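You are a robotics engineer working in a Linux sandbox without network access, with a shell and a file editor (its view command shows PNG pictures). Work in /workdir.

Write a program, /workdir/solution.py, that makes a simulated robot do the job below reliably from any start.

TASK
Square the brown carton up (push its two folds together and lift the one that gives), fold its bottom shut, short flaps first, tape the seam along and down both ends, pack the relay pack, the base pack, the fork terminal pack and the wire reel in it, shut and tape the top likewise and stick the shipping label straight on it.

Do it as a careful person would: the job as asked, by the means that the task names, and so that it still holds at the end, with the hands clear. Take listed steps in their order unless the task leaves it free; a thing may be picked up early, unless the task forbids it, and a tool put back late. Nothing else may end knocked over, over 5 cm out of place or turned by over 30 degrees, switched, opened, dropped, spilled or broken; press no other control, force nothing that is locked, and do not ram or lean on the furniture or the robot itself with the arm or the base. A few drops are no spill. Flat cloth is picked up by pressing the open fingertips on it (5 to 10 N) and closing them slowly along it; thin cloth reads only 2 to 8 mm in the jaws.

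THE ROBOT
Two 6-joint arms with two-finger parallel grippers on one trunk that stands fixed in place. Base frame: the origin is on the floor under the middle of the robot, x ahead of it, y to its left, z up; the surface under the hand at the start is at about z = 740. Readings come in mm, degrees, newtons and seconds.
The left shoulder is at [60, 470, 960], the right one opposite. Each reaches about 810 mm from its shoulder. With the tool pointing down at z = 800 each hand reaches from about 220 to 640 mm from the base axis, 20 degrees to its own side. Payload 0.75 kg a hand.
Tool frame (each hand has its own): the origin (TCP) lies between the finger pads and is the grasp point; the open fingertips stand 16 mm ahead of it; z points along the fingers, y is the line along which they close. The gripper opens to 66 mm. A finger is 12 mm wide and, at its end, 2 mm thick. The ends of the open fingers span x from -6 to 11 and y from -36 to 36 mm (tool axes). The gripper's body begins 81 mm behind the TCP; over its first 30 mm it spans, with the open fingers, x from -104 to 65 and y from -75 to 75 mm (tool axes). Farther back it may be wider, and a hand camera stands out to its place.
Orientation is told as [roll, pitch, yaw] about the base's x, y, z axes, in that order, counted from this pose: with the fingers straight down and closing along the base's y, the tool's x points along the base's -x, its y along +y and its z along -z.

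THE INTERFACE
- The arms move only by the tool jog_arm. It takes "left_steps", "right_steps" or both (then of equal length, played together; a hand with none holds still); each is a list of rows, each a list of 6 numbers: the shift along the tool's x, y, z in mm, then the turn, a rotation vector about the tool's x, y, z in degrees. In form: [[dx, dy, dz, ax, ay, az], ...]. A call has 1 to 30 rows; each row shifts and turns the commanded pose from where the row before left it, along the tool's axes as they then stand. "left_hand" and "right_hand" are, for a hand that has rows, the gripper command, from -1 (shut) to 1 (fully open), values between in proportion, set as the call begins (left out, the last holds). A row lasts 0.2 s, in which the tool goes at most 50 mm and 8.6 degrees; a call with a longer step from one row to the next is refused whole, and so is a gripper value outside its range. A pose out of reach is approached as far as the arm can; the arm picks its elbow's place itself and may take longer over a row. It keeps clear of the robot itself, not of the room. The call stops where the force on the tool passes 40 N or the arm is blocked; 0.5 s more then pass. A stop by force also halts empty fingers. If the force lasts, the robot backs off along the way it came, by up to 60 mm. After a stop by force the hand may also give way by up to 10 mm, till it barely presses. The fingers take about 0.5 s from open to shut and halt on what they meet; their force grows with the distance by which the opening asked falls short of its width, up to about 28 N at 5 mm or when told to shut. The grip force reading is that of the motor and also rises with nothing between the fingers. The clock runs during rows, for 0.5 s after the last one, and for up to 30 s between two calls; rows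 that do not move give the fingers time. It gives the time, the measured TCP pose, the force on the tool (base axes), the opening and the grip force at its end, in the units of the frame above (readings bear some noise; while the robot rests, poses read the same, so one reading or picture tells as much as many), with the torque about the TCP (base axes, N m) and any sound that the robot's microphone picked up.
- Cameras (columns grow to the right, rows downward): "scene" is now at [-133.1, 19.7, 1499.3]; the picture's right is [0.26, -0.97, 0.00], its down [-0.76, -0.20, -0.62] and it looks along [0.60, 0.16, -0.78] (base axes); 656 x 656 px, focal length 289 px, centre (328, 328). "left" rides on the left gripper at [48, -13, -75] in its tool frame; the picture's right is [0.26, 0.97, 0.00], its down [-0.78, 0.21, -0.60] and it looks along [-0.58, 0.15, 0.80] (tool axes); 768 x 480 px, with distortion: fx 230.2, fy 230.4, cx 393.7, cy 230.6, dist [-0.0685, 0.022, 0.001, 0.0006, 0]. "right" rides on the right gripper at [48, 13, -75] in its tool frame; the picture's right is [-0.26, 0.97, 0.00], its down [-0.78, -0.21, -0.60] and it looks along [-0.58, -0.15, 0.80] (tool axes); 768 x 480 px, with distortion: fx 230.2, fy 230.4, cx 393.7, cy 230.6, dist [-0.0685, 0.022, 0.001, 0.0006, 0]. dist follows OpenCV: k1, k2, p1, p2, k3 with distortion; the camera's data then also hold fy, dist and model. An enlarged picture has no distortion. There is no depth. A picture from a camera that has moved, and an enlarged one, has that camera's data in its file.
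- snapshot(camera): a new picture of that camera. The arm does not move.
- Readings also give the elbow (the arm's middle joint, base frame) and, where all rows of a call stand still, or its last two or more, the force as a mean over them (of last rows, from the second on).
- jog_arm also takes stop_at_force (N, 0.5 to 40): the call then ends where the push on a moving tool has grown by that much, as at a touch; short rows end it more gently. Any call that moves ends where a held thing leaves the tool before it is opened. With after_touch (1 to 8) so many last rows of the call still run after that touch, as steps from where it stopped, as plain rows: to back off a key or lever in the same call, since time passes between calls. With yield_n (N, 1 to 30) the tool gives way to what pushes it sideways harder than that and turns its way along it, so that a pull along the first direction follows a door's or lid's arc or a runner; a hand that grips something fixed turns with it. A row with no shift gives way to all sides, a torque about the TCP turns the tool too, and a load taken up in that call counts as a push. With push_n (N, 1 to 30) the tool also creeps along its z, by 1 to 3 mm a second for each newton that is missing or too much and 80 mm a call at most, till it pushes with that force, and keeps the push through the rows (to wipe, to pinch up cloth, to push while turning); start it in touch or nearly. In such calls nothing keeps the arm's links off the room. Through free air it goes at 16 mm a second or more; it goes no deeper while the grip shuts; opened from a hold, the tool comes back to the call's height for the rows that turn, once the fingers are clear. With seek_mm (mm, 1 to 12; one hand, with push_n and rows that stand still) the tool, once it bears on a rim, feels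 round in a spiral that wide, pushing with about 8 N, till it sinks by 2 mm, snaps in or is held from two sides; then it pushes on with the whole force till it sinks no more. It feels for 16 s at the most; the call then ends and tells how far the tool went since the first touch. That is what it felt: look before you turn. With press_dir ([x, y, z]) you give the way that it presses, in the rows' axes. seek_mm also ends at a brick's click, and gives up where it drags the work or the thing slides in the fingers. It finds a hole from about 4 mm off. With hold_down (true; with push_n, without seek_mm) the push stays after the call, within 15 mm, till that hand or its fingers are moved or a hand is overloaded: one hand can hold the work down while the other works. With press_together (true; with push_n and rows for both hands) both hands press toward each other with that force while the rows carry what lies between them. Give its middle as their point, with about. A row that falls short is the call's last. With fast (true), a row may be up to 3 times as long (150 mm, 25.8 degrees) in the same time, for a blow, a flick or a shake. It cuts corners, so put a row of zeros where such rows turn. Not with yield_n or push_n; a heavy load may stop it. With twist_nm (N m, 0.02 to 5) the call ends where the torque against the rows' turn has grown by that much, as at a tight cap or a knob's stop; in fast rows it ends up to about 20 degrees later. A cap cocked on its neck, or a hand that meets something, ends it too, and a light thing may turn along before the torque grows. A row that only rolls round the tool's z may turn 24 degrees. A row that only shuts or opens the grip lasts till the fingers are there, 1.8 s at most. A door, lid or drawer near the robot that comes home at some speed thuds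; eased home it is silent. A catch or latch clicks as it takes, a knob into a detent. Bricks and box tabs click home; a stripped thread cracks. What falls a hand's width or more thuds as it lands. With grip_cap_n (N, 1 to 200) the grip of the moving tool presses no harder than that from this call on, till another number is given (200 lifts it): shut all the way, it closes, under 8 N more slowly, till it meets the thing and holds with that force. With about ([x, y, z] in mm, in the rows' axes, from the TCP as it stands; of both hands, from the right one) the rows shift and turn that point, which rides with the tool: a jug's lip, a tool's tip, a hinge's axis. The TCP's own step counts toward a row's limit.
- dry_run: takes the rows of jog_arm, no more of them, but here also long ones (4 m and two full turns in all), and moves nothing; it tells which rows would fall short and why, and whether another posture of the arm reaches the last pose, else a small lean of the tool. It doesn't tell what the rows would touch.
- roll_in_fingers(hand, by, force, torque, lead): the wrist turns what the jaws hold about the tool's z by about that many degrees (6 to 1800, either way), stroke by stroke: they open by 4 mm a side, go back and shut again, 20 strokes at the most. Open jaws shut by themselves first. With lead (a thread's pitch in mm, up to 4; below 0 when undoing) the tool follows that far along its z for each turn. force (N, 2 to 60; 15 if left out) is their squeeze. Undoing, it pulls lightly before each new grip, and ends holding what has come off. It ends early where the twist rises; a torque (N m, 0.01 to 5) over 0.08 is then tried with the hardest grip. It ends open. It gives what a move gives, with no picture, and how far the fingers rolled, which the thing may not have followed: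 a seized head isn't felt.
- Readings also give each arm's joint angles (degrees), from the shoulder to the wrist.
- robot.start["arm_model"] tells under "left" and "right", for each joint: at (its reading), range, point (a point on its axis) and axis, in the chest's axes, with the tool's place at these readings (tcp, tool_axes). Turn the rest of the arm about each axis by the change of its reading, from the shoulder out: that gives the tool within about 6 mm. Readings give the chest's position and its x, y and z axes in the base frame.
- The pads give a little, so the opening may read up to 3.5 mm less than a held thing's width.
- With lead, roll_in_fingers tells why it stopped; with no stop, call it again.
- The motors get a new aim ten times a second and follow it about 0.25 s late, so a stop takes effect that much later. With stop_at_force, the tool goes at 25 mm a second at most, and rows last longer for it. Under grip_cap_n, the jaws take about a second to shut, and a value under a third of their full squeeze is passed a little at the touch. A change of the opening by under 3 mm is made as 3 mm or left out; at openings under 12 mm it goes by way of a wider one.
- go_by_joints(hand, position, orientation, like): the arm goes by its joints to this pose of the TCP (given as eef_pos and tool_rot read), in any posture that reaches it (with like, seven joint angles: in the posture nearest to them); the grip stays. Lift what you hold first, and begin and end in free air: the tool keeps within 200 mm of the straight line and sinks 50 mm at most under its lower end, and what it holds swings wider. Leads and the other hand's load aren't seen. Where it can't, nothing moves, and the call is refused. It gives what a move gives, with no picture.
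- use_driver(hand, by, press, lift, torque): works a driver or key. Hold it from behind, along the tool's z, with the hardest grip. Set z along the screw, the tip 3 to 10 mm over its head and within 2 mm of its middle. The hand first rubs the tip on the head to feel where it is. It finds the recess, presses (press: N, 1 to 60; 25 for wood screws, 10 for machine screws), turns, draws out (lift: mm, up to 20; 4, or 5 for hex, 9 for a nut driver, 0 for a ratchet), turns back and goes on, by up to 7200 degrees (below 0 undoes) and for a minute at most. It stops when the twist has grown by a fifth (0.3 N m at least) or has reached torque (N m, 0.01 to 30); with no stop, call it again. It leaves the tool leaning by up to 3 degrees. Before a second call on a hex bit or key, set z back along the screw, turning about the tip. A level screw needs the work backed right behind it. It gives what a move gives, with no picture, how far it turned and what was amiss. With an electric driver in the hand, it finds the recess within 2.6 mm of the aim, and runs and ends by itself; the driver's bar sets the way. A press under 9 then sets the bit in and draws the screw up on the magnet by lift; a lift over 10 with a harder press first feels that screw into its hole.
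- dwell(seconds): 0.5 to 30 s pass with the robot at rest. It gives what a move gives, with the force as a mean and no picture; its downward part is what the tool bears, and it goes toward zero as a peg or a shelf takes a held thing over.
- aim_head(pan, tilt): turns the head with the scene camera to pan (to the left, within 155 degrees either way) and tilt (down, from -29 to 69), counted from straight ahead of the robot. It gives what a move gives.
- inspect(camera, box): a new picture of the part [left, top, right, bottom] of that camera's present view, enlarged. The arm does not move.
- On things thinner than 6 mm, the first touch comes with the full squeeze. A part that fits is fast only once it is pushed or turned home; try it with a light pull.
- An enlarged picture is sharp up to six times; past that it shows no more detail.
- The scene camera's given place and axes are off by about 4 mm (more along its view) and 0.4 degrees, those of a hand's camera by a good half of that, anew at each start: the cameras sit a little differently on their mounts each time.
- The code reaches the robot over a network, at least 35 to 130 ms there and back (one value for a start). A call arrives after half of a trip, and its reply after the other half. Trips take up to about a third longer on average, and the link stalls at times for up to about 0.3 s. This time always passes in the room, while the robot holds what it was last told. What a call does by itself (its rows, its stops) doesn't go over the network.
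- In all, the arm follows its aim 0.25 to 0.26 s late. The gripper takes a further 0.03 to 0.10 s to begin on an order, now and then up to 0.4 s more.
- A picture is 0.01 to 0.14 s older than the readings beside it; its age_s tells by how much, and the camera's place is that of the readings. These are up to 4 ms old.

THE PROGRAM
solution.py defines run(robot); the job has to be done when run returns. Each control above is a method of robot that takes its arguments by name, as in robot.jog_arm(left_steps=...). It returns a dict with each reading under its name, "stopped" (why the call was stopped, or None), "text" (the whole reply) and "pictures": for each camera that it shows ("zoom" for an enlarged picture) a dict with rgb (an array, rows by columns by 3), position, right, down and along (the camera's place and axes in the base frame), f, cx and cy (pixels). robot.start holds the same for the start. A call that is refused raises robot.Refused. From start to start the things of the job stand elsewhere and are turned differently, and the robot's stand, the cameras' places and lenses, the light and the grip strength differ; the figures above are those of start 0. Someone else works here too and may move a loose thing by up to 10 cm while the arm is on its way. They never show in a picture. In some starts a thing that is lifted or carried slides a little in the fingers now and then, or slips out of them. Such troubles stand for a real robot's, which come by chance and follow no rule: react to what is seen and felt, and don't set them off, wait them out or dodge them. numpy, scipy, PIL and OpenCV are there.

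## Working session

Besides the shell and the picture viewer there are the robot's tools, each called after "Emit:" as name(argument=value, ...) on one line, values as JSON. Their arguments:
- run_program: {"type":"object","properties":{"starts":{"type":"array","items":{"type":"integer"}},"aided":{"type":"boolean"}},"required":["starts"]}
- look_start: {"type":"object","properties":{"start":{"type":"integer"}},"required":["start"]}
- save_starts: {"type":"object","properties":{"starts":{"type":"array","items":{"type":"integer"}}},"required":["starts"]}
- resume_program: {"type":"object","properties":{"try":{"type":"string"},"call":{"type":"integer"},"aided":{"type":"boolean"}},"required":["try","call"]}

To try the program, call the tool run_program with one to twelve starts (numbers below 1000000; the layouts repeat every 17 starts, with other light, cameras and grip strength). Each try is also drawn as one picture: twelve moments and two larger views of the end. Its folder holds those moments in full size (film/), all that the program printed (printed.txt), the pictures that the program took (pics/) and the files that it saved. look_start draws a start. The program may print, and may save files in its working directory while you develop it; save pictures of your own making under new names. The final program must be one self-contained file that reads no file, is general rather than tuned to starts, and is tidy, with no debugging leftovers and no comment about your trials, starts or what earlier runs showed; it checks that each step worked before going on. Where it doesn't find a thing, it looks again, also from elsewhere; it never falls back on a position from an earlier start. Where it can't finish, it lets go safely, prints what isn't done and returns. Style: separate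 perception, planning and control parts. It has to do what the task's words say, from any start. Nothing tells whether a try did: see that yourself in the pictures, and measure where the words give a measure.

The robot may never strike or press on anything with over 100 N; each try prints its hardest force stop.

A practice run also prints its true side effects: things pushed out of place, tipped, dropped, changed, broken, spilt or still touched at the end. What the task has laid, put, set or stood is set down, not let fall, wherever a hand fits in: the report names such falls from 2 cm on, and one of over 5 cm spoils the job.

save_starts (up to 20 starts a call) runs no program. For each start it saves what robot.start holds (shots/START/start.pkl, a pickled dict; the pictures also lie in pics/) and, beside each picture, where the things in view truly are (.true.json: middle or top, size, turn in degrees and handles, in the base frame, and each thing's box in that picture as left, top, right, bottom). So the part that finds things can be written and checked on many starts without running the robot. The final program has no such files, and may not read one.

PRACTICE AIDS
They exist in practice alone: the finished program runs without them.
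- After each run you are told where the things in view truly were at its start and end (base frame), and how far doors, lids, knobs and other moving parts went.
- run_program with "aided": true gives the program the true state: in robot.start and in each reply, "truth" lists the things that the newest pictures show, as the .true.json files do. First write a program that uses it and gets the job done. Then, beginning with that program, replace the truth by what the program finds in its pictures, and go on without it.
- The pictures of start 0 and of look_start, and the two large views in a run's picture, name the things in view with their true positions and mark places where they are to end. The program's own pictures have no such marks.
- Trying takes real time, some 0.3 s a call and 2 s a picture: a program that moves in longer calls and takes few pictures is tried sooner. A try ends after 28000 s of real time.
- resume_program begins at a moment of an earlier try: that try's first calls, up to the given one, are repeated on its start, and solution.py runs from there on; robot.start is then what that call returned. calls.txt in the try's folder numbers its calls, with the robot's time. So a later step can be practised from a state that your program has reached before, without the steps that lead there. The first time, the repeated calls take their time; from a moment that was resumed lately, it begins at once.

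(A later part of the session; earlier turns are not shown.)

```bash
cd /workdir; cat src/40_planning.py src/44_carton.py src/46_tape.py; cat dev/ed.py dev/fake.py
```

```text
# ----------------------------------------------------------------------------------------------
# Planning: motion
# ----------------------------------------------------------------------------------------------

Press = namedtuple("Press", "pose force")


def pose_of(waypoint):
    return waypoint.pose if isinstance(waypoint, Press) else waypoint


def force_of(waypoint):
    return np.asarray(waypoint.force, float) if isinstance(waypoint, Press) else np.zeros(3)


def lowest_point(pose):
    return place(pose, HAND_BODY)[:, 2].min()


def raised(pose, height):
    return shift(z=max(0, height - lowest_point(pose))) @ pose


def rows_needed(start, end, speed, turn):
    step = step_between(start, end)
    return max(1, math.ceil(length(step[:3]) / speed), math.ceil(length(step[3:]) / turn))


def padded(paths):
    most = max(map(len, paths.values()))
    return {hand: list(path) + [path[-1]] * (most - len(path)) for hand, path in paths.items()}


def smoothed(tracks):
    """Splits rows in which a joint goes far, eases into the end and drops the starting point."""
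    result = {hand: [] for hand in tracks}
    count = max(map(len, tracks.values()))
    for row in range(1, count):
        widest = max(np.abs(track[row][0] - track[row - 1][0]).max() for track in tracks.values())
        shares = np.linspace(0, 1, math.ceil(widest / 12 + 1e-6) + 1)
        if row == count - 1:
            shares = np.insert(shares, -1, 1 - 0.3 * shares[1])
        for hand, track in tracks.items():
            result[hand] += [tuple(before + (after - before) * share
                                   for before, after in zip(track[row - 1], track[row])) for share in shares[1:]]
    return result


def straight_tracks(starts, paths, speed):
    """Joint angles and forces, row by row, that take hands straight from waypoint to waypoint."""
    tracks = {hand: [start] for hand, start in starts.items()}
    for waypoints in zip(*padded(paths).values()):
        legs = {hand: (hand_pose(hand, tracks[hand][-1][0]), within_reach(hand, pose_of(waypoint)))
                for hand, waypoint in zip(paths, waypoints)}
        forces = {hand: (tracks[hand][-1][1], force_of(waypoint)) for hand, waypoint in zip(paths, waypoints)}
        rows = max(*(rows_needed(*leg, speed, min(7, 2 + speed / 3)) for leg in legs.values()),
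                   *(math.ceil(length(after - before) / 3) for before, after in forces.values()))
        for hand, share in itertools.product(paths, np.arange(1, rows + 1) / rows):
            joints = nearest_posture(hand, blend(*legs[hand], share), tracks[hand][-1][0])
            if joint_margin(joints) < min(5, joint_margin(starts[hand][0])):
                raise Setback(f"a joint of the {hand} arm would reach its end")
            tracks[hand].append((joints, forces[hand][0] * (1 - share) + forces[hand][1] * share))
    return smoothed(tracks)


def sweeping_track(hand, start, end, point):
    """The wrist's joints turn evenly, also through the stretched wrist, while a point of the hand goes straight."""
    ends = [place(hand_pose(hand, joints), point) for joints in (start, end)]
    rows = math.ceil(max(np.abs(end - start).max() / 5, length(ends[1] - ends[0]) / 25)) + 2
    track = []
    for joints, wanted in zip(np.linspace(start, end, rows), np.linspace(*ends, rows)):
        for _ in range(8):
            levers, miss = lever_arms(hand, joints, point)[:3], wanted - place(hand_pose(hand, joints), point)
            joints[:3] += np.degrees(np.linalg.solve(levers @ levers.T + 0.002 * np.eye(3), levers @ miss / 1000))
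        track.append((joints, np.zeros(3)))
    return smoothed({hand: track})


def split_long_rows(paths):
    """Divides rows that are longer than the robot allows, for all hands alike."""
    result = {hand: path[:1] for hand, path in paths.items()}
    for row in range(1, max(map(len, paths.values()))):
        parts = max(rows_needed(path[row - 1], path[row], 49, 8.5) for path in paths.values())
        for hand, path in paths.items():
            result[hand] += [blend(path[row - 1], path[row], (part + 1) / parts) for part in range(parts)]
    return result


def path_margin(hand, joints, path):
    """How near the joints come to their ends on a path that is begun in a posture."""
    margin = joint_margin(joints)
    for start, end in itertools.pairwise(map(pose_of, path)):
        rows = rows_needed(start, end, 30, 10)
        for row in range(rows):
            joints = nearest_posture(hand, blend(start, end, (row + 1) / rows), joints)
            margin = min(margin, joint_margin(joints))
    return margin


def best_posture(hand, path):
    return max(postures(hand, pose_of(path[0])), key=lambda joints: min(15, path_margin(hand, joints, path)))


def route_by_parking(start, end):
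    """A route that turns the wrist only in the parked place."""
    route = [start, np.r_[PARKED[:3], start[3:]], np.r_[PARKED[:3], end[3:]], end]
    return [joints for before, joints in itertools.pairwise(route) if length(joints - before) > 0.1]


def route_between(hand, start, end, above):
    """A route in the joints that keeps the hand up."""
    heights = [lowest_point(hand_pose(hand, joints)) for joints in np.linspace(start, end, 16)]
    if min(heights) > min(above, heights[0], heights[-1]) - 10 and start[4] * end[4] > 0 and abs(end - start)[3] < 130:
        return [end]
    return route_by_parking(start, end)


def viewing_postures(hand, mount, target, count):
    """Postures, as unlike each other as may be, in which a hand's camera sees a point past the fingers."""
    sight = mount[:3, :3] @ (0, -sin(20), cos(20))
    eye = inverse(pointing(mount[:3, 3], sight, X))
    options = []
    for x, y, z, roll in itertools.product((220, 330, 440), (20, 170, 320), (1000, 1130), range(0, 360, 30)):
        position = np.array([x, y * SIDE[hand], z])
        pose = pointing(position, target - position, -X) @ rz(roll) @ eye
        body = place(pose, HAND_BODY)
        if 10 < spare_reach(hand, pose) < 300 and body[:, 2].min() > 900 and body[:, 0].max() < 540:
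            options += [joints for joints in postures(hand, pose)
                        if joint_margin(joints) > 15 and abs(joints[4]) > 20 and 290 < length(target - position) < 620]
    chosen = [min(options, key=lambda joints: length(joints - PARKED))]
    weights = np.array([3, 2, 2, 1, 1, 1])
    while len(chosen) < count:
        chosen.append(max(options, key=lambda joints: min(length((joints - other) * weights) for other in chosen)))
    return sorted(chosen, key=lambda joints: (joints[4] < 0, joints[3]))


# ----------------------------------------------------------------------------------------------
# Planning: handling the carton
# ----------------------------------------------------------------------------------------------

ROLLING_HEIGHT, SQUEEZE = 250, 8
HANDS_APART = -10


def steps(first, last, most):
    return np.linspace(first, last, max(1, math.ceil(abs(last - first) / most)) + 1)


def from_side(hand, position, slope, camera_side=-Z):
    """A hand that points from its own side toward the other, and down by a slope."""
    return pointing(position, (0, -SIDE[hand] * cos(slope), -sin(slope)), camera_side)


def dragging_path(way):
    """The open right fingertips press on the flat carton's middle and pull against the table's friction."""
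    touch = from_side("right", (0, -75, 9), 75)
    path = [way[0] @ shift(z=25) @ touch, Press(way[0] @ touch, -7 * Z)]
    for start, end in itertools.pairwise(pose @ touch for pose in way):
        travel = (end - start)[:3, 3]
        path += [Press(pose, 3.5 * travel / (length(travel) + 2) - 7 * Z) for pose in (start, end)]
    return path + [way[-1] @ shift(z=25) @ touch]


def fold_point(rise, radius):
    """A point on the way of the fold that gives, in the lying carton's frame."""
    return np.array([0, -HALF_LENGTH - radius * cos(rise), CARD + radius * sin(rise)])


def closing_in_paths(sleeve):
    """Both hands come down beside the flat carton's folds, till they nearly touch the table."""
    stances = {"left": (HALF_LENGTH + 7, 7.5, 42), "right": (-HALF_LENGTH - 2 * HALF_WIDTH - 7, 6.5, 60)}
    return {hand: [sleeve @ from_side(hand, (0, y + SIDE[hand] * out, z + up), slope)
                   for out, up in ((16, 28), (9, 5), (0, 0))] for hand, (y, z, slope) in stances.items()}


def blocking_pose(sleeve):
    return Press(closing_in_paths(sleeve)["left"][-1], -4 * Z)


def lifting_path(sleeve):
    """The right hand pushes its fold toward the other one, and lifts it."""
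    forces = {rise: np.interp(rise, (0, 30, 75), (13, 11, 2)) for rise in (0, *range(5, 76, 10))}
    return [Press(sleeve @ from_side("right", fold_point(rise, 152), 60),
                  (sleeve[:3, 1] * cos(rise / 2) - Z * sin(rise / 2)) * force) for rise, force in forces.items()]


def astride_fold(sleeve, rise, radius=144):
    """The right hand with its fingers on either side of the lifted fold."""
    return sleeve @ from_side("right", fold_point(rise, radius), max(32, 15 + 0.4 * rise), -X)


def raising_path(sleeve, first, last):
    """Near upright the hand bears down, so that the carton does not slide away."""
    return [Press(astride_fold(sleeve, rise), -Z * np.interp(rise, (70, 90, 110, 135), (0, 6, 6, 3)))
            for rise in steps(first, last, 10)]


def squeezing(frame, half_gap, roll, slope, force=0):
    """Both hands' open fingertips on opposite walls, rolled about the line between them."""
    return {hand: Press(frame @ shift(y=side * half_gap) @ rx(side * slope) @ ry(roll) @ from_side(hand, (0, 0, 0), 0),
                        -side * force * frame[:3, 1]) for hand, side in SIDE.items()}


def by_hand(stages):
    return {hand: [stage[hand] for stage in stages] for hand in stages[0]}


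def part_of(paths, first, last=None):
    return {hand: path[first:last] for hand, path in paths.items()}


def rolling_paths(start, goal, half_gap, rolls, slope):
    """The hands come in, squeeze the carton between them, roll it in the air, set it down and go off."""
    high = shift(z=TABLE + ROLLING_HEIGHT - goal[2, 3]) @ goal

    def stage(frame, up, roll, slope, out=0, force=0):
        return squeezing(frame @ shift(z=up), half_gap + out, roll, slope, force)

    coming = [stage(start, 90, rolls[0], slope, 25), stage(start, 0, rolls[0], slope, 14)]
    carrying = [(start, 0, rolls[0], slope), (start, 85, rolls[0], 0), *((high, 0, roll, 0) for roll in steps(*rolls, 45)),
                (goal, 25, rolls[1], 10), (goal, -3, rolls[1], 12)]
    rolling = [stage(*carrying[0]), *(stage(*place, force=SQUEEZE) for place in carrying)]
    going = [stage(goal, up, rolls[1], 12 + up / 8, out) for out, up in ((0, -3), (16, 3), (35, 90))]
    return by_hand(coming), by_hand(rolling), by_hand(going)


def standing_up_paths(sleeve, goal):
    """The fingertips lie one above the other on the short walls, which keeps the carton from folding up."""
    start = sleeve.pose @ shift(*sleeve_middle(sleeve.rise)[:3, 3]) @ shift(z=22)
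    return rolling_paths(start, goal.middle @ rz(90) @ shift(22), HALF_LENGTH + CARD + 1, (-90, 0), 0)


def turning_over_paths(carton, goal):
    return rolling_paths(carton.middle @ shift(z=-24), goal.middle @ shift(z=24), HALF_WIDTH + CARD + 1, (-158, 22), 11)


def shifting_paths(carton, goal):
    """The hands squeeze the shut carton between them and slide it over the table."""
    def stage(pose, up, out=0, force=0):
        return squeezing(pose @ shift(z=88 + up), HALF_WIDTH + CARD + 1 + out, 0, 16, force)

    coming = [stage(carton.pose, 70, 25), stage(carton.pose, 0, 14)]
    sliding = [stage(carton.pose, 0), stage(carton.pose, 0, force=SQUEEZE), stage(goal.pose, 0, force=SQUEEZE)]
    going = [stage(goal.pose, 0), stage(goal.pose, 3, 16), stage(goal.pose, 70, 30)]
    return by_hand(coming), by_hand(sliding), by_hand(going)


def short_flap_paths(rim):
    """Both hands push the short flaps in and sink astride the end walls, which bends the flaps far past level."""
    way = ((-52, 95), (-52, 56), (4, 42), (2, 10), (4, -32))
    return {hand: [rim @ from_side(hand, (side * (inward - HALF_LENGTH - CARD / 2), -side * 16, up - SHORT_HINGE_DROP), 77)
                   for inward, up in way] for hand, side in SIDE.items()}


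def short_flap_bend(rim, pose, opening):
    """How far a hand astride an end wall has its flap bent."""
    return 90 + bearing(rim[2, 3] - SHORT_HINGE_DROP + CARD - pose[2, 3], opening - CARD)


def long_flap_pinches(is_crosswise):
    """The hands in the frames of their long flaps. On a crosswise carton they keep to their own ends."""
    if is_crosswise:
        return {"left": pointing((-50, 0, 44), (0.55, 0, -1), -X), "right": pointing((50, 0, 44), (-0.1, 0, -1), X)}
    return dict.fromkeys(SIDE, pointing((0, 0, 44), -Z, -X))


def carrying_paths(carton, goal):
    """Each hand takes a long flap by its edge; they carry the carton to its goal, and bend the flaps as it asks."""
    is_crosswise = abs(yaw_of(carton.pose)) > 45
    pinches = long_flap_pinches(is_crosswise)
    first, last = np.minimum([carton.long_flaps, goal.long_flaps], 0 if is_crosswise else HANDS_APART)

    def stage(spot, angles, up=0, back=0):
        rim = carton._replace(pose=on_table(*spot)).rim
        return {hand: rim @ shift(0, side * (HALF_WIDTH + CARD / 2), up) @ rx(side * angle) @ shift(z=back) @ pinches[hand]
                for (hand, side), angle in zip(SIDE.items(), angles)}

    start, end = spot_of(carton.pose), spot_of(goal.pose)
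    carrying = [stage(spot, first, 16) for spot in np.linspace(start, end, 8) if length(end - start) > 1]
    bending = [stage(end, angles, -2) for angles in np.linspace(first, last, 6)]
    return by_hand([stage(start, first, back=55), stage(start, first), *carrying, *bending, stage(end, last, back=55)])


def on_long_flap(rim, hand, angle, radius, off, slope, camera_side=-Z):
    """A hand that stands off the outer face of its long flap, at a radius from the hinge."""
    inward, up = radius * sin(angle) - off * cos(angle), radius * cos(angle) + off * sin(angle)
    return rim @ from_side(hand, (0, SIDE[hand] * (HALF_WIDTH + CARD / 2 - inward), up), slope, camera_side)


def long_flap_paths(carton):
    """The right hand folds its flap against the left one as a prop, then clamps that edge while the left one folds."""
    rim, across = carton.rim, carton.rim[:3, 1]
    left_start, right_start = np.minimum(carton.long_flaps, 0)
    left = functools.partial(on_long_flap, rim, "left")

    def right(angle, off=2):
        return on_long_flap(rim, "right", angle, 52 + angle / 15, off, 50 + angle / 5, -X) @ shift(y=-33)

    def push(angle):
        return CREASE_FORCE * cos(angle) * across

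    def weight(angle):
        return -CREASE_FORCE * max(0, sin(angle)) * Z

    stages = [(left(left_start / 2, 95, 60 - left_start / 2, 25), right(right_start, 30) @ shift(z=-90)),
              (left(left_start / 2, 30, 30 - left_start / 2, 25), right(right_start, 20)),
              (left(left_start, 20, 5, 25), right(right_start, 4))]
    stages += [(Press(left(np.interp(angle, (right_start, 20), (left_start, 0)), 20, 4, 25), -push(angle)),
                Press(right(angle), push(angle) + weight(angle))) for angle in steps(right_start, 90, 15)]
    stages += [(left(left_start / 2, radius, off, 25), Press(right(90), -8 * Z))
               for radius, off in ((20, 25), (60, 25), (60, 6))]
    stages += [(Press(left(angle, 60 - angle / 15, 4 + angle / 15, 25 + angle / 7), weight(angle) - push(angle)),
                Press(right(90), push(angle) - 8 * Z)) for angle in steps(0, 90, 15)]
    return dict(zip(SIDE, zip(*stages)))


def holding_path(rim):
    """The left hand reaches across the seam and comes down on both long flaps."""
    over = [on_long_flap(rim @ shift(-45), "left", 90, radius, off, 18)
            for radius, off in ((106, 90), (106, 58), (95, 30), (90, 12))]
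    return [*over[:-1], Press(over[-1], -10 * Z)]


# ----------------------------------------------------------------------------------------------
# Planning: the tape gun
# ----------------------------------------------------------------------------------------------

GUN_WEIGHT, TAIL = 4.2, 48
GUN_CLOUD = np.vstack([GUN_WITH_TAPE[:, ::3].reshape(-1, 3),
                       *(np.linspace((75, 35, z), (150, -42, z), 7) for z in (-24, 0, 24))])
TapeRun = namedtuple("TapeRun", "far_end first_stretch second_stretch near_end")


def on_gun_handle(lean):
    return shift(-49, -16, -8) @ ry(180 - lean) @ TIPS_FROM_TCP


GUN_TAKEN, GUN_HANGING = on_gun_handle(8), on_gun_handle(35)


def rolling_gun(rim, x, up, trail, y=0):
    """The gun upright with its roller at a place along the seam, and its handle leaned toward the near end."""
    return rim @ shift(x, y, up) @ ry(-trail) @ pointing((0, 0, 0), -Y, -Z) @ shift(*-ROLLER)


def showing_gun(carton):
    return rolling_gun(carton.pose, -10, 200, 0, -190)


def tape_run(rim, hold, force):
    """The roller goes up the far wall, along the seam and down the near wall."""
    end, top = HALF_LENGTH + CARD + ROLLER_RADIUS, CARD / 2 + ROLLER_RADIUS

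    def at(x, up, trail):
        return rolling_gun(rim, x, up, trail) @ hold

    def rolling(first, last, push):
        return [first, Press(first, push), Press(last, push)]

    along, down = force * rim[:3, 0], -(force + 1) * Z
    return TapeRun([at(end + 14, 45, 0), at(end + 14, -TAIL, 0), *rolling(at(end, -TAIL, 0), at(end, -6, 0), -along),
                    at(end + 10, -4, 0), at(end + 5, 40, 0)],
                   [at(108, 40, 58), *rolling(at(108, top - 3, 58), at(35, top - 3, 58), down)],
                   [Press(at(-108, top - 3, 58), down)],
                   [at(-end - 8, 22, 68), at(-end - 8, -6, 68), *rolling(at(-end, -8, 68), at(-end, 8 - TAIL, 68), along),
                    at(-end - 14, 18 - TAIL, 68), at(-end - 10, 50, 65)])


def steadying_path(rim):
    """The left hand leaves the seam and presses beside it, so that the roller does not shift the carton."""
    over = [on_long_flap(rim @ shift(x), "left", 90, radius, off, slope)
            for x, radius, off, slope in ((-45, 85, 30, 22), (0, 30, 30, 30), (0, 30, 11, 30))]
    return [*over[:-1], Press(over[-1], -10 * Z)]


def sub(f,a,b,n=1):
    import glob
    f=glob.glob(f'/workdir/src/{f}*')[0];s=open(f).read();assert s.count(a)>=1,(f,a);assert n==0 or s.count(a)==n,(f,a,s.count(a));open(f,'w').write(s.replace(a,b))
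def put(f,name,text):
    """replace a top-level def or a method"""
    import glob,re
    f=glob.glob(f'/workdir/src/{f}*')[0];s=open(f).read();m=re.search(rf'^( *)def {name}\(',s,re.M);assert m,name;ind=len(m[1])
    L=s[m.start():].split('\n');k=1
    while k<len(L) and (not L[k].strip() or len(L[k])-len(L[k].lstrip())>ind): k+=1
    while not L[k-1].strip(): k-=1
    open(f,'w').write(s[:m.start()]+text.strip('\n')+'\n'+'\n'.join(L[k:]))
def add(f,text,method=False):
    import glob
    f=glob.glob(f'/workdir/src/{f}*')[0];s=open(f).read().rstrip('\n');open(f,'w').write(s+('\n\n' if method else '\n\n\n')+text.strip('\n')+'\n\n\n')
"""kinematic dry run of the whole job on all layouts"""
from ts import *
import traceback
from multiprocessing import Pool
def one(s):
    b,label,gun,flat,items=layout(s);log={};cur=['']
    class L: start=pickle.load(open(f'/workdir/shots/{s}/start.pkl','rb'))
    job=Job(L);R=job.robot;E=job.eyes
    def where():
        f=sys._getframe()
        while not isinstance(f.f_locals.get('self'),Job): f=f.f_back
        return f'{cur[0]}.{f.f_code.co_name}:{f.f_lineno}'
    def note(k,v): k=where()+k;log[k]=min(log.get(k,99),round(v))
    def check(h,j):
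        P=hand_pose(h,j);c=clearance([P],hand_cloud(40),job.fixed[:2]+job.fixed[4:])
        if c<8 and 'label' not in where(): note(h[0]+' clr',c)
    def follow(tracks,grip=None,starts=None,**o):
        for h,w in (grip or {}).items():
            R.arms[h].opening=max(w,3)
            if w: R.arms[h].unload()
        for h,t in tracks.items():
            a=R.arms[h];J=np.array([a.goal]+[j for j,_ in t]);a.goal,a.force=t[-1];a.read_joints=a.goal
            if sys._getframe(1).f_code.co_name=='move' and np.abs(J[:,4]).min()<9: note(h[0]+' q5',np.abs(J[:,4]).min())
            m=min(map(joint_margin,J))
            if m<10: note(h[0]+' lim',m)
            for j in J[::3]: check(h,j)
        return 'rip'
    def swing(h,route,splits=2):
        a=R.arms[h]
        for j in route:
            for k in np.linspace(a.goal,j,8): check(h,k)
            a.goal=a.read_joints=j;a.force=np.zeros(3)
    def take(h,*a,**k): R.arms[h].taken_at=R.arms[h].goal
    R.follow,R.swing,R.take,R.wait=follow,swing,take,lambda s:0
    for a in R.arms.values(): a.goal=a.read_joints=PARKED
    job.bench,job.label,job.gun,job.sleeve,job.items=b,label,gun,Sleeve(flat,2),items
    E.item=lambda n,g,c,e:Thing(e,ITEMS[n].size);E.sleeve=E.carton=E.lying_gun=E.fed_label=lambda e:e;E.close_up=E.view_of=lambda *a:0;E.is_label_fed=lambda l:False
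    sol.fit_held_gun=lambda v,r:r;sol.tape_gaps=lambda *a:0;sol.fit_stuck_label=lambda v,c:c.rim@LABEL_PLACE
    o=''
    for i,(name,step,n) in enumerate(job.steps()):
        if not i: continue
        cur[0]=i
        try:
            for job.attempt in range(n):
                if step(): break
            else: o+=f' EXHAUSTED {name}'
        except Setback as e: o+=f' FAIL {name}: {e} '+' '.join(f'{f.name}:{f.lineno}' for f in traceback.extract_tb(e.__traceback__)[1:3]);break
    return f'{s}{o} '+' | '.join(f'{k}={v}' for k,v in log.items())
if __name__=='__main__':
    for r in Pool(4).imap(one,[int(a) for a in sys.argv[1:]] or range(17)): print(r[:420])
```

```bash
cd /workdir; cat src/42_room.py; cat src/50_control.py src/55_eyes.py
```

```text
# ----------------------------------------------------------------------------------------------
# Planning: room on the table
# ----------------------------------------------------------------------------------------------

def fixtures(bench, label, gun):
    """Boxes around what has to stay where it is."""
    gun = gun @ shift(z=-GUN_HEIGHT)
    return [Thing(label @ shift(26), (118, 120, FEEDER_HEIGHT)), Thing(label, (LABEL_LENGTH, LABEL_WIDTH, FEEDER_HEIGHT)),
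            Thing(gun @ shift(34, 10), (96, 104, 58)), Thing(gun @ shift(0, -33), (308, 58, 54)),
            Thing(on_table(bench.far + 50, 0, 0), (100, 900, 320)), Thing(on_table(22, 0, 0, 45), (300, 1200, 48))]


def gaps(points, things):
    """The distance from each point to the nearest thing, below 0 inside one."""
    nearest = np.full(np.shape(points)[:-1], 1000.0)
    for pose, size in things:
        beyond = np.abs(place(inverse(pose), points) - size[2] / 2 * Z) - np.divide(size, 2)
        nearest = np.minimum(nearest, np.linalg.norm(np.maximum(beyond, 0), axis=-1) + np.minimum(beyond.max(-1), 0))
    return nearest


def lattice(*spans, spacing=22):
    return block(*(np.linspace(low, high, math.ceil(abs(high - low) / spacing) + 1) for low, high in spans))


def box_cloud(size):
    return lattice((-size[0] / 2, size[0] / 2), (-size[1] / 2, size[1] / 2), (0, size[2]))


@functools.cache
def hand_cloud(opening):
    fingers = [block((-6 - 0.18 * back, 11 + 0.14 * back), (-1, 1), (-back,)) * (1, opening / 2 + 3 + 0.4 * back, 1)
               for back in range(0, 97, 16)]
    return np.vstack([*fingers, lattice((-25, 25), (-75, 75), (-97, -97), spacing=50), HAND_BODY[4:],
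                      block((-78, -52, 45), (-22, 22), (-103,))])


def poses_along(path, spacing=25):
    path = list(map(pose_of, path))
    return path[:1] + [blend(start, end, share) for start, end in itertools.pairwise(path)
                       for share in np.linspace(0, 1, rows_needed(start, end, spacing, 15) + 1)[1:]]


def clearance(poses, cloud, things):
    return gaps(np.array([place(pose, cloud) for pose in poses]), things).min()


def item_hold(thing, spin, lean, tilt=0):
    """A hand's pose on an item, in the item's frame: leaned about the line of closing, and tilted across it."""
    height = max(thing.size[2] - 4, 24 + 33 * sin(abs(tilt)) / 2)
    return shift(z=height) @ rz(spin) @ rx(tilt) @ ry(180 + lean) @ TIPS_FROM_TCP


def way_in(pose):
    return [shift(z=15) @ pose @ shift(z=-45), pose @ shift(z=-30), pose]


def item_grasps(hand, thing, obstacles, leans=(0, -15, 15, -30, 30, -45, 45), tilts=(0, -10, 10, -20, 20)):
    """The ways for a hand to take an item, as (cost, spin, lean, tilt), the best first."""
    spins = range(0, 360, 30 if thing.size[0] == thing.size[1] else 180)
    options = []
    for spin, lean, tilt in itertools.product(spins, leans, tilts):
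        pose = thing.pose @ item_hold(thing, spin, lean, tilt)
        if spare_reach(hand, shift(z=10) @ pose) > 0 and max(map(joint_margin, postures(hand, pose))) > 12:
            room = min(clearance(way_in(pose), hand_cloud(66), obstacles), lowest_point(pose) - TABLE + 6)
            options.append((abs(lean) / 15 + abs(tilt) / 5 + max(0, 7 - room), spin, lean, tilt))
    return sorted(option for option in options if option[0] < 14)


def aside_merit(x, inner_edge):
    return np.minimum(inner_edge, 290) - 0.04 * x - 2 * np.maximum(0, x - 590)


def places_aside(thing, bench, obstacles):
    """Free places for an item, with room for the fingers, as (merit, pose), the farthest out of the way first."""
    cloud = np.vstack([box_cloud(thing.size), block((-12, 12), (-44, 44), (25,))])
    grid = block(np.arange(bench.near + 36, 600, 6), np.arange(bench.left - 38, -60, -4), (0,))
    options = []
    for yaw in (0, 90):
        half = np.abs(place(rz(yaw), np.divide(thing.size, 2)))
        spots = grid[(grid[:, 0] - half[0] > bench.near + 14) & (grid[:, 1] + half[1] < bench.left - 12)]
        spots = spots[gaps(spots[:, None] + place(on_table(0, 0, yaw), cloud), obstacles).min(1) > 12]
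        options += [(aside_merit(x, y - half[1]) - yaw / 9 - y / 100, x, y, yaw) for x, y, _ in spots]
    return [(merit, on_table(*spot)) for merit, *spot in sorted(options, reverse=True)]


def carrying_way(thing, goal, obstacles):
    """The lowest way for an item to another place that clears what stands between."""
    for height in (18, 58, 95):
        way = [shift(z=height) @ thing.pose, shift(z=height) @ goal]
        if clearance(poses_along(way), box_cloud(np.add(thing.size, (0, 30, 0))), obstacles) > 12:
            break
    return way + [shift(z=8) @ goal, goal]


def plan_setting_aside(thing, bench, others, fixed):
    """The hand, grasp and way that get an item further out of the carton's way, or None if it is well placed."""
    obstacles = others + fixed
    finger_room = [Thing(other.pose, (20, 76, 30)) for other in others]
    needed = aside_merit(thing.pose[0, 3], place(thing.pose, box_cloud(thing.size))[:, 1].min()) + 16
    places = [(merit, goal @ rz(turn)) for merit, goal in places_aside(thing, bench, obstacles + finger_room)
              if merit > needed for turn in (0, 180)]
    if not places:
        return None
    grasps = sorted((cost + 2.5 * (hand == "right"), hand, *angles)
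                    for hand in SIDE for cost, *angles in item_grasps(hand, thing, obstacles)[:6])
    plans = []
    for cost, hand, spin, lean, tilt in grasps:
        grasp, hold = thing.pose @ item_hold(thing, spin, lean, tilt), item_hold(thing, spin // 180 * 180, lean)
        held = Thing(thing.pose @ rz(spin % 180), thing.size)
        goals = (option for option in places if hand == grasps[0][1] and spare_reach(hand, option[1] @ hold) > 12)
        for merit, goal in itertools.islice(goals, 4):
            path = [pose @ hold for pose in carrying_way(held, goal, obstacles)]
            if path_margin(hand, best_posture(hand, [grasp, *path]), [grasp, *path]) > 10:
                tight = max(0, 10 - clearance(poses_along(path), hand_cloud(66), fixed))
                turn = length(step_between(grasp, path[-1])[3:])
                plans.append((merit - 5 * cost - tight - turn / 60, hand, grasp, path))
    if not plans and needed < 160:
        raise Setback("no hand can take an item out of the way")
    return max(plans, key=lambda plan: plan[0])[1:] if plans else None


def dragging_way(start, goal, obstacles):
    """The flat carton's way to its place, by the detour that keeps it clearest of other things."""
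    cloud = lattice((-127, 127), (-261, 111), (8, 8))
    first, last = (np.r_[pose[:2, 3], yaw_of(pose)] for pose in (start, goal))
    ways = [[start, on_table(*(first + (last - first) * shares)), goal]
            for shares in itertools.product((0.5, 1, 0), (0.5, 0.2, 0.8), (0.5, 1, 0))]
    return max(ways, key=lambda way: sum(min(0, clearance([pose], cloud, obstacles) - 15) for pose in poses_along(way)))


# ----------------------------------------------------------------------------------------------
# Control
# ----------------------------------------------------------------------------------------------

FRICTION_LAG = np.array([0.2, 0.22, 0.17, 0.12, 0.11, 0.28])
LAG_PER_TORQUE = 0.067
SAG_PER_TORQUE = np.array([0, 0.161, 0.148, 0.39, 0.43, 0])
JOINT_YIELD = np.degrees(1 / np.array([60, 250, 220, 25, 37, 12]))
PARKED = np.array([-8.0, -25, 105, 0, 85, 0])
HEAD_PAN, HEAD_TILT = -8, 54
FAST, BRISK, SLOW, CREEP = 35, 18, 8, 4


class Arm:
    """What is known of one arm: where it is meant to be, what it was told, and how its readings err."""

    def __init__(self, hand, reading):
        self.hand = hand
        self.offset = np.zeros(6)
        self.trim = np.zeros(6)
        self.contact = np.zeros(3)
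        self.load = (0, np.zeros(3))
        self.taken_at = None
        self.update(reading)
        self.adopt_reading()

    def update(self, reading):
        turn = Rotation.from_euler("xyz", reading[f"{self.hand}_tool_rot"], degrees=True).as_matrix()
        self.tcp = make_pose(reading[f"{self.hand}_eef_pos"], turn) @ ry(180)
        self.read_joints = np.delete(reading[f"{self.hand}_joint angles"], 2)
        self.opening = reading[f"{self.hand}_opening"]

    def adopt_reading(self):
        self.goal, self.force, self.sent = self.joints, np.zeros(3), self.tcp

    def unload(self):
        self.contact, self.load, self.taken_at = np.zeros(3), (0, np.zeros(3)), None

    @property
    def is_holding(self):
        return self.taken_at is not None

    @property
    def joints(self):
        return self.read_joints + self.offset

    @property
    def pose(self):
        return hand_pose(self.hand, self.joints)

    @property
    def aim(self):
        return hand_pose(self.hand, self.goal)

    def free_aim(self):
        """The aim, moved along the force to where the hand was held up."""
        way = self.force / max(length(self.force), 1e-9)
        return shift(*way * (way @ (place(self.pose, self.contact) - place(self.aim, self.contact)))) @ self.aim

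    def shortfall(self):
        return length(place(self.pose, self.contact) - place(self.free_aim(), self.contact))

    def command(self, joints, force, direction):
        """The TCP pose to ask for, so that the soft joints get to their angles and press with a force."""
        give = JOINT_YIELD * (lever_arms(self.hand, joints, self.contact) @ force
                              + lever_arms(self.hand, joints, self.load[1]) @ Z * self.load[0])
        weight = weight_torques(self.hand, joints)
        lag = (FRICTION_LAG + LAG_PER_TORQUE * np.abs(weight)) * direction
        asked = joints - self.offset + self.trim + give + lag - SAG_PER_TORQUE * weight
        return hand_pose(self.hand, asked) @ inverse(TIPS_FROM_TCP)

    def commands(self, track, start):
        """The TCP poses for a track of joint angles and forces, ending at rest."""
        poses, direction = [], np.zeros(6)
        for joints, force in track:
            direction = np.clip(direction + (joints - start) / 0.12, -1, 1)
            poses.append(self.command(joints, force, direction))
            start = joints
        return poses + [poses[-1], self.command(*track[-1], 0)]


class Robot:
    """Moves the hands to true poses and takes pictures with true camera poses."""

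    def __init__(self, link):
        self.link = link
        self.arms = {hand: Arm(hand, link.start) for hand in SIDE}
        self.lenses = {}
        self.mounts = {}

    def call(self, tool, **arguments):
        reply = getattr(self.link, tool)(**arguments)
        if "left_eef_pos" in reply:
            for arm in self.arms.values():
                arm.update(reply)
        return reply

    def wait(self, seconds):
        self.call("dwell", seconds=seconds)

    def start_cameras(self):
        self.call("aim_head", pan=HEAD_PAN, tilt=HEAD_TILT)
        for name in ("scene", "left", "right"):
            picture = self.call("snapshot", camera=name)["pictures"][name]
            carrier = self.arms[name].tcp @ TIPS_FROM_TCP if name in SIDE else np.eye(4)
            self.mounts[name] = inverse(carrier) @ camera_pose(picture)
            self.lenses[name] = View(picture, camera_pose(picture))
        self.lenses["scene"].cast = self.lenses["scene"].table_colour()

    def adopt_calibration(self, mounts, offsets, sightings):
        self.mounts = mounts
        for hand, arm in self.arms.items():
            arm.offset, arm.goal = arm.offset + offsets[hand], arm.goal + offsets[hand]
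            self.lenses[hand].cast = np.median([view.table_colour() for name, _, view in sightings if name == hand], 0)

    def aim_head(self, pan, tilt):
        lens = self.lenses["scene"]
        correction = inverse(lens.camera) @ self.mounts["scene"]
        self.call("aim_head", pan=pan, tilt=tilt)
        lens.camera = camera_pose(self.call("snapshot", camera="scene")["pictures"]["scene"])
        self.mounts["scene"] = lens.camera @ correction

    @contextlib.contextmanager
    def head_turned(self):
        self.aim_head(HEAD_PAN + 10, HEAD_TILT + 10)
        try:
            yield
        finally:
            self.aim_head(HEAD_PAN, HEAD_TILT)

    def look(self, name, points):
        """An enlarged view, by one camera, of the region that some points span."""
        camera = (self.arms[name].pose if name in SIDE else np.eye(4)) @ self.mounts[name]
        lens = self.lenses[name]
        pixels = lens.pixels(np.reshape(points, (-1, 3)), camera)
        size = np.array(lens.rgb.shape[1::-1])
        low = np.clip(pixels.min(0), 0, size - 60)
        high = np.clip(pixels.max(0), low + 60, size)
        reply = self.call("inspect", camera=name, box=[int(edge) for edge in (*low, *high)])
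        return View(reply["pictures"]["zoom"], camera, lens.cast)

    def follow(self, tracks, grip=None, starts=None, **options):
        """Plays tracks of equal length and returns what was heard on the way."""
        poses = {hand: self.arms[hand].commands(track, starts[hand] if starts else self.arms[hand].goal)
                 for hand, track in tracks.items()}
        for hand, width in (grip or {}).items():
            options[f"{hand}_hand"] = width / 33 - 1
            if width:
                self.arms[hand].unload()
        heard = ""
        while any(poses.values()):
            poses = split_long_rows({hand: [self.arms[hand].sent, *path] for hand, path in poses.items()})
            rows = {f"{hand}_steps": [step_between(*pair).tolist() for pair in itertools.pairwise(path[:31])]
                    for hand, path in poses.items()}
            reply = self.call("jog_arm", **rows, **options)
            for hand, path in poses.items():
                self.arms[hand].sent = path[:31][-1]
            played = self.check_reply(reply, tracks)
            poses = {hand: path[played + 1:] for hand, path in poses.items()}
            heard += "".join(line for line in reply["text"].splitlines() if line.startswith("heard"))
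        for hand, track in tracks.items():
            self.arms[hand].goal, self.arms[hand].force = track[-1]
        return heard

    def check_reply(self, reply, moved):
        """How many rows were played. Card that slides out of open fingers stops a call too, but does no harm."""
        stop = reply["stopped"] or ""
        slid_out = re.search(r"row (\d+).*held thing left", stop)
        if slid_out and not any(self.arms[hand].is_holding for hand in moved):
            for arm in self.arms.values():
                arm.sent = arm.tcp
            return int(slid_out[1]) - 1
        shortfalls = np.float64(re.findall(r"short by ([\d.]+) mm and ([\d.]+)", reply["text"]))
        if stop or (shortfalls > 6).any():
            for hand in SIDE if stop else moved:
                self.arms[hand].adopt_reading()
                if slid_out:
                    self.arms[hand].unload()
            raise Setback("something slipped from the fingers" if slid_out else "a hand did not get along its way")
        return 30

    def move(self, paths, speed=BRISK, grip=None):
        """Moves hands together in straight lines through their waypoints, by `speed` mm a row."""
        starts = {hand: (self.arms[hand].goal, self.arms[hand].force) for hand in paths}
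        return self.follow(straight_tracks(starts, paths, speed), grip)

    def sweep(self, hand, joints):
        """Takes a loaded hand gently to another posture, with its point of contact on a straight line."""
        arm = self.arms[hand]
        self.follow(sweeping_track(hand, arm.goal, joints, arm.contact))
        if np.abs(arm.joints - arm.goal).max() > 40:
            arm.adopt_reading()
            raise Setback(f"the {hand} wrist did not turn as planned")

    def leave(self, paths, speed=BRISK, grip=None):
        """Moves hands off what they pressed on, dropping the trim that the load called for."""
        for hand in paths:
            self.arms[hand].trim = np.zeros(6)
        self.move(paths, speed, grip)

    def swing(self, hand, route, splits=2):
        """Moves a hand through sets of joint angles, in smaller steps where a step is refused."""
        arm = self.arms[hand]
        for joints in route:
            arm.trim, arm.force = np.zeros(6), np.zeros(3)
            tcp = arm.command(joints, arm.force, 0)
            turn = Rotation.from_matrix((tcp @ ry(180))[:3, :3]).as_euler("xyz", degrees=True)
            try:
                reply = self.call("go_by_joints", hand=hand, position=tcp[:3, 3].tolist(), orientation=turn.tolist(),
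                                  like=np.insert(joints - arm.offset, 2, 0).tolist())
            except self.link.Refused as refusal:
                if not splits:
                    raise Setback(f"the {hand} arm cannot take up its posture") from refusal
                self.swing(hand, [(arm.goal + joints) / 2, joints], splits - 1)
            else:
                arm.goal, arm.sent = joints, tcp
                self.check_reply(reply, [hand])

    def settle(self, *hands, tolerance=1.5):
        """Trims away what hands have fallen short by, but not along the way in which they press."""
        for _ in range(4):
            arms = [arm for arm in map(self.arms.get, hands) if arm.shortfall() > tolerance]
            if not arms:
                return
            for arm in arms:
                wanted = nearest_posture(arm.hand, arm.free_aim(), arm.goal)
                arm.trim = np.clip(arm.trim + 0.7 * (wanted - arm.joints), -4, 4)
            self.follow({arm.hand: [(arm.goal, arm.force)] for arm in arms},
                        starts={arm.hand: arm.joints for arm in arms})

    def grip(self, widths, squeeze=200):
        tracks = {hand: [(self.arms[hand].goal, self.arms[hand].force)] * (2 if squeeze > 30 else 7)
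                  for hand in widths}
        self.follow(tracks, widths, grip_cap_n=squeeze)

    def take(self, hand, what, width, squeeze=200, tolerance=8):
        self.grip({hand: 0}, squeeze)
        if abs(self.arms[hand].opening - width) > tolerance:
            raise Setback(f"the {what} is not between the fingers")
        self.arms[hand].taken_at = self.arms[hand].goal

    def approach(self, paths, above):
        """Swings hands to over the start of their paths, in postures that suit the whole of them."""
        for hand, path in paths.items():
            joints = best_posture(hand, [raised(pose_of(path[0]), above), *path])
            self.swing(hand, route_between(hand, self.arms[hand].goal, joints, above))

    def lift(self, hands, above, speed=BRISK):
        self.move({hand: [raised(self.arms[hand].aim, above)] for hand in hands}, speed)

    def park(self, *hands):
        """Swings raised hands out of the scene camera's way."""
        for hand in hands or SIDE:
            if length(self.arms[hand].goal - PARKED) > 12:
                self.swing(hand, route_by_parking(self.arms[hand].goal, PARKED))

    def put_back(self, hand):
        """Takes what a hand holds over the carton's height and sets it down where it was taken from."""
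        arm = self.arms[hand]
        taken = hand_pose(hand, arm.taken_at)
        self.leave({hand: [shift(z=max(1, TABLE + OVER_FLAPS - place(arm.aim, arm.contact)[2])) @ arm.aim]})
        self.sweep(hand, nearest_posture(hand, shift(z=OVER_FLAPS - 15) @ taken, arm.taken_at))
        self.move({hand: [shift(z=110) @ taken]})
        self.move({hand: [shift(z=2) @ taken]}, SLOW)
        arm.unload()
        self.move({hand: [shift(z=-2) @ taken]}, SLOW)
        self.grip({hand: min(66, arm.opening + 34)})
        self.move({hand: [taken @ shift(z=-45)]})

    def let_go(self, above):
        """Puts back what is held, draws the hands off and parks them, as far as each of these can be done."""
        for hand, arm in self.arms.items():
            for _ in range(2):
                with contextlib.suppress(Setback):
                    if arm.is_holding:
                        self.put_back(hand)
        for hand, arm in self.arms.items():
            for back, up in ((25, 10), (0, 30), (50, 0)):
                with contextlib.suppress(Setback):
                    if lowest_point(arm.aim) < above:
                        self.grip({hand: min(66, arm.opening + 20)})
                        clear = shift(z=up) @ arm.aim @ shift(z=-back)
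                        self.leave({hand: [clear, raised(clear, above)]})
                    self.park(hand)
                    break


class Eyes:
    """Takes the pictures in which things are found, and looks again from elsewhere where one is missed."""

    WHOLE_TABLE = block((200, 760), (-820, 520), (TABLE,))

    def __init__(self, robot):
        self.robot = robot

    def overview(self):
        return self.robot.look("scene", self.WHOLE_TABLE)

    def close_up(self, pose, shape, margin):
        points = place(pose, np.reshape(shape, (-1, 3)))
        return self.robot.look("scene", points[:, None] + block((-margin, margin), (-margin, margin), (0,)))

    def find(self, fit, spot, expected):
        """Fits a thing where it is expected, else where it is spotted, at last with the head turned."""
        if expected is not None:
            with contextlib.suppress(Setback):
                return fit(expected)
        with contextlib.suppress(Setback):
            return fit(spot(self.overview()))
        with self.robot.head_turned():
            return fit(spot(self.overview()))

    def item(self, name, gun, carton=None, expected=None):
        def fit(pose):
            around = carton if carton and carton.holds(pose) else None
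            return fit_item(self.close_up(pose, 20 * Z, 85), ITEMS[name], pose, around)

        known = shape_of(*place(gun, GUN), *(carton.bodies() if carton else ()))
        return self.find(fit, lambda view: spot_item(view, ITEMS[name], known), expected)

    def fed_label(self, expected=None):
        return self.find(lambda pose: fit_fed_label(self.close_up(pose, FEEDER, 55), pose), spot_feeder, expected)

    def lying_gun(self, expected=None):
        return self.find(lambda pose: fit_lying_gun(self.close_up(pose, GUN, 50), pose), spot_gun, expected)

    def sleeve(self, expected=None):
        return self.find(lambda rough: fit_sleeve(self.close_up(rough.pose, sleeve_shape(rough.rise), 60), rough),
                         spot_sleeve, expected)

    def view_of(self, carton):
        return self.close_up(np.eye(4), carton.bodies(), 60)

    def carton(self, expected):
        return self.find(lambda rough: fit_carton(self.view_of(rough), rough),
                         lambda view: spot_carton(view, expected), expected)

    def is_label_fed(self, label):
        spots = place(label, block(range(0, 50, 2), range(-30, 31, 2), (FEEDER_HEIGHT,)))
        return colour_share(self.close_up(label, FEEDER, 55), "white", spots) > 0.4
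```

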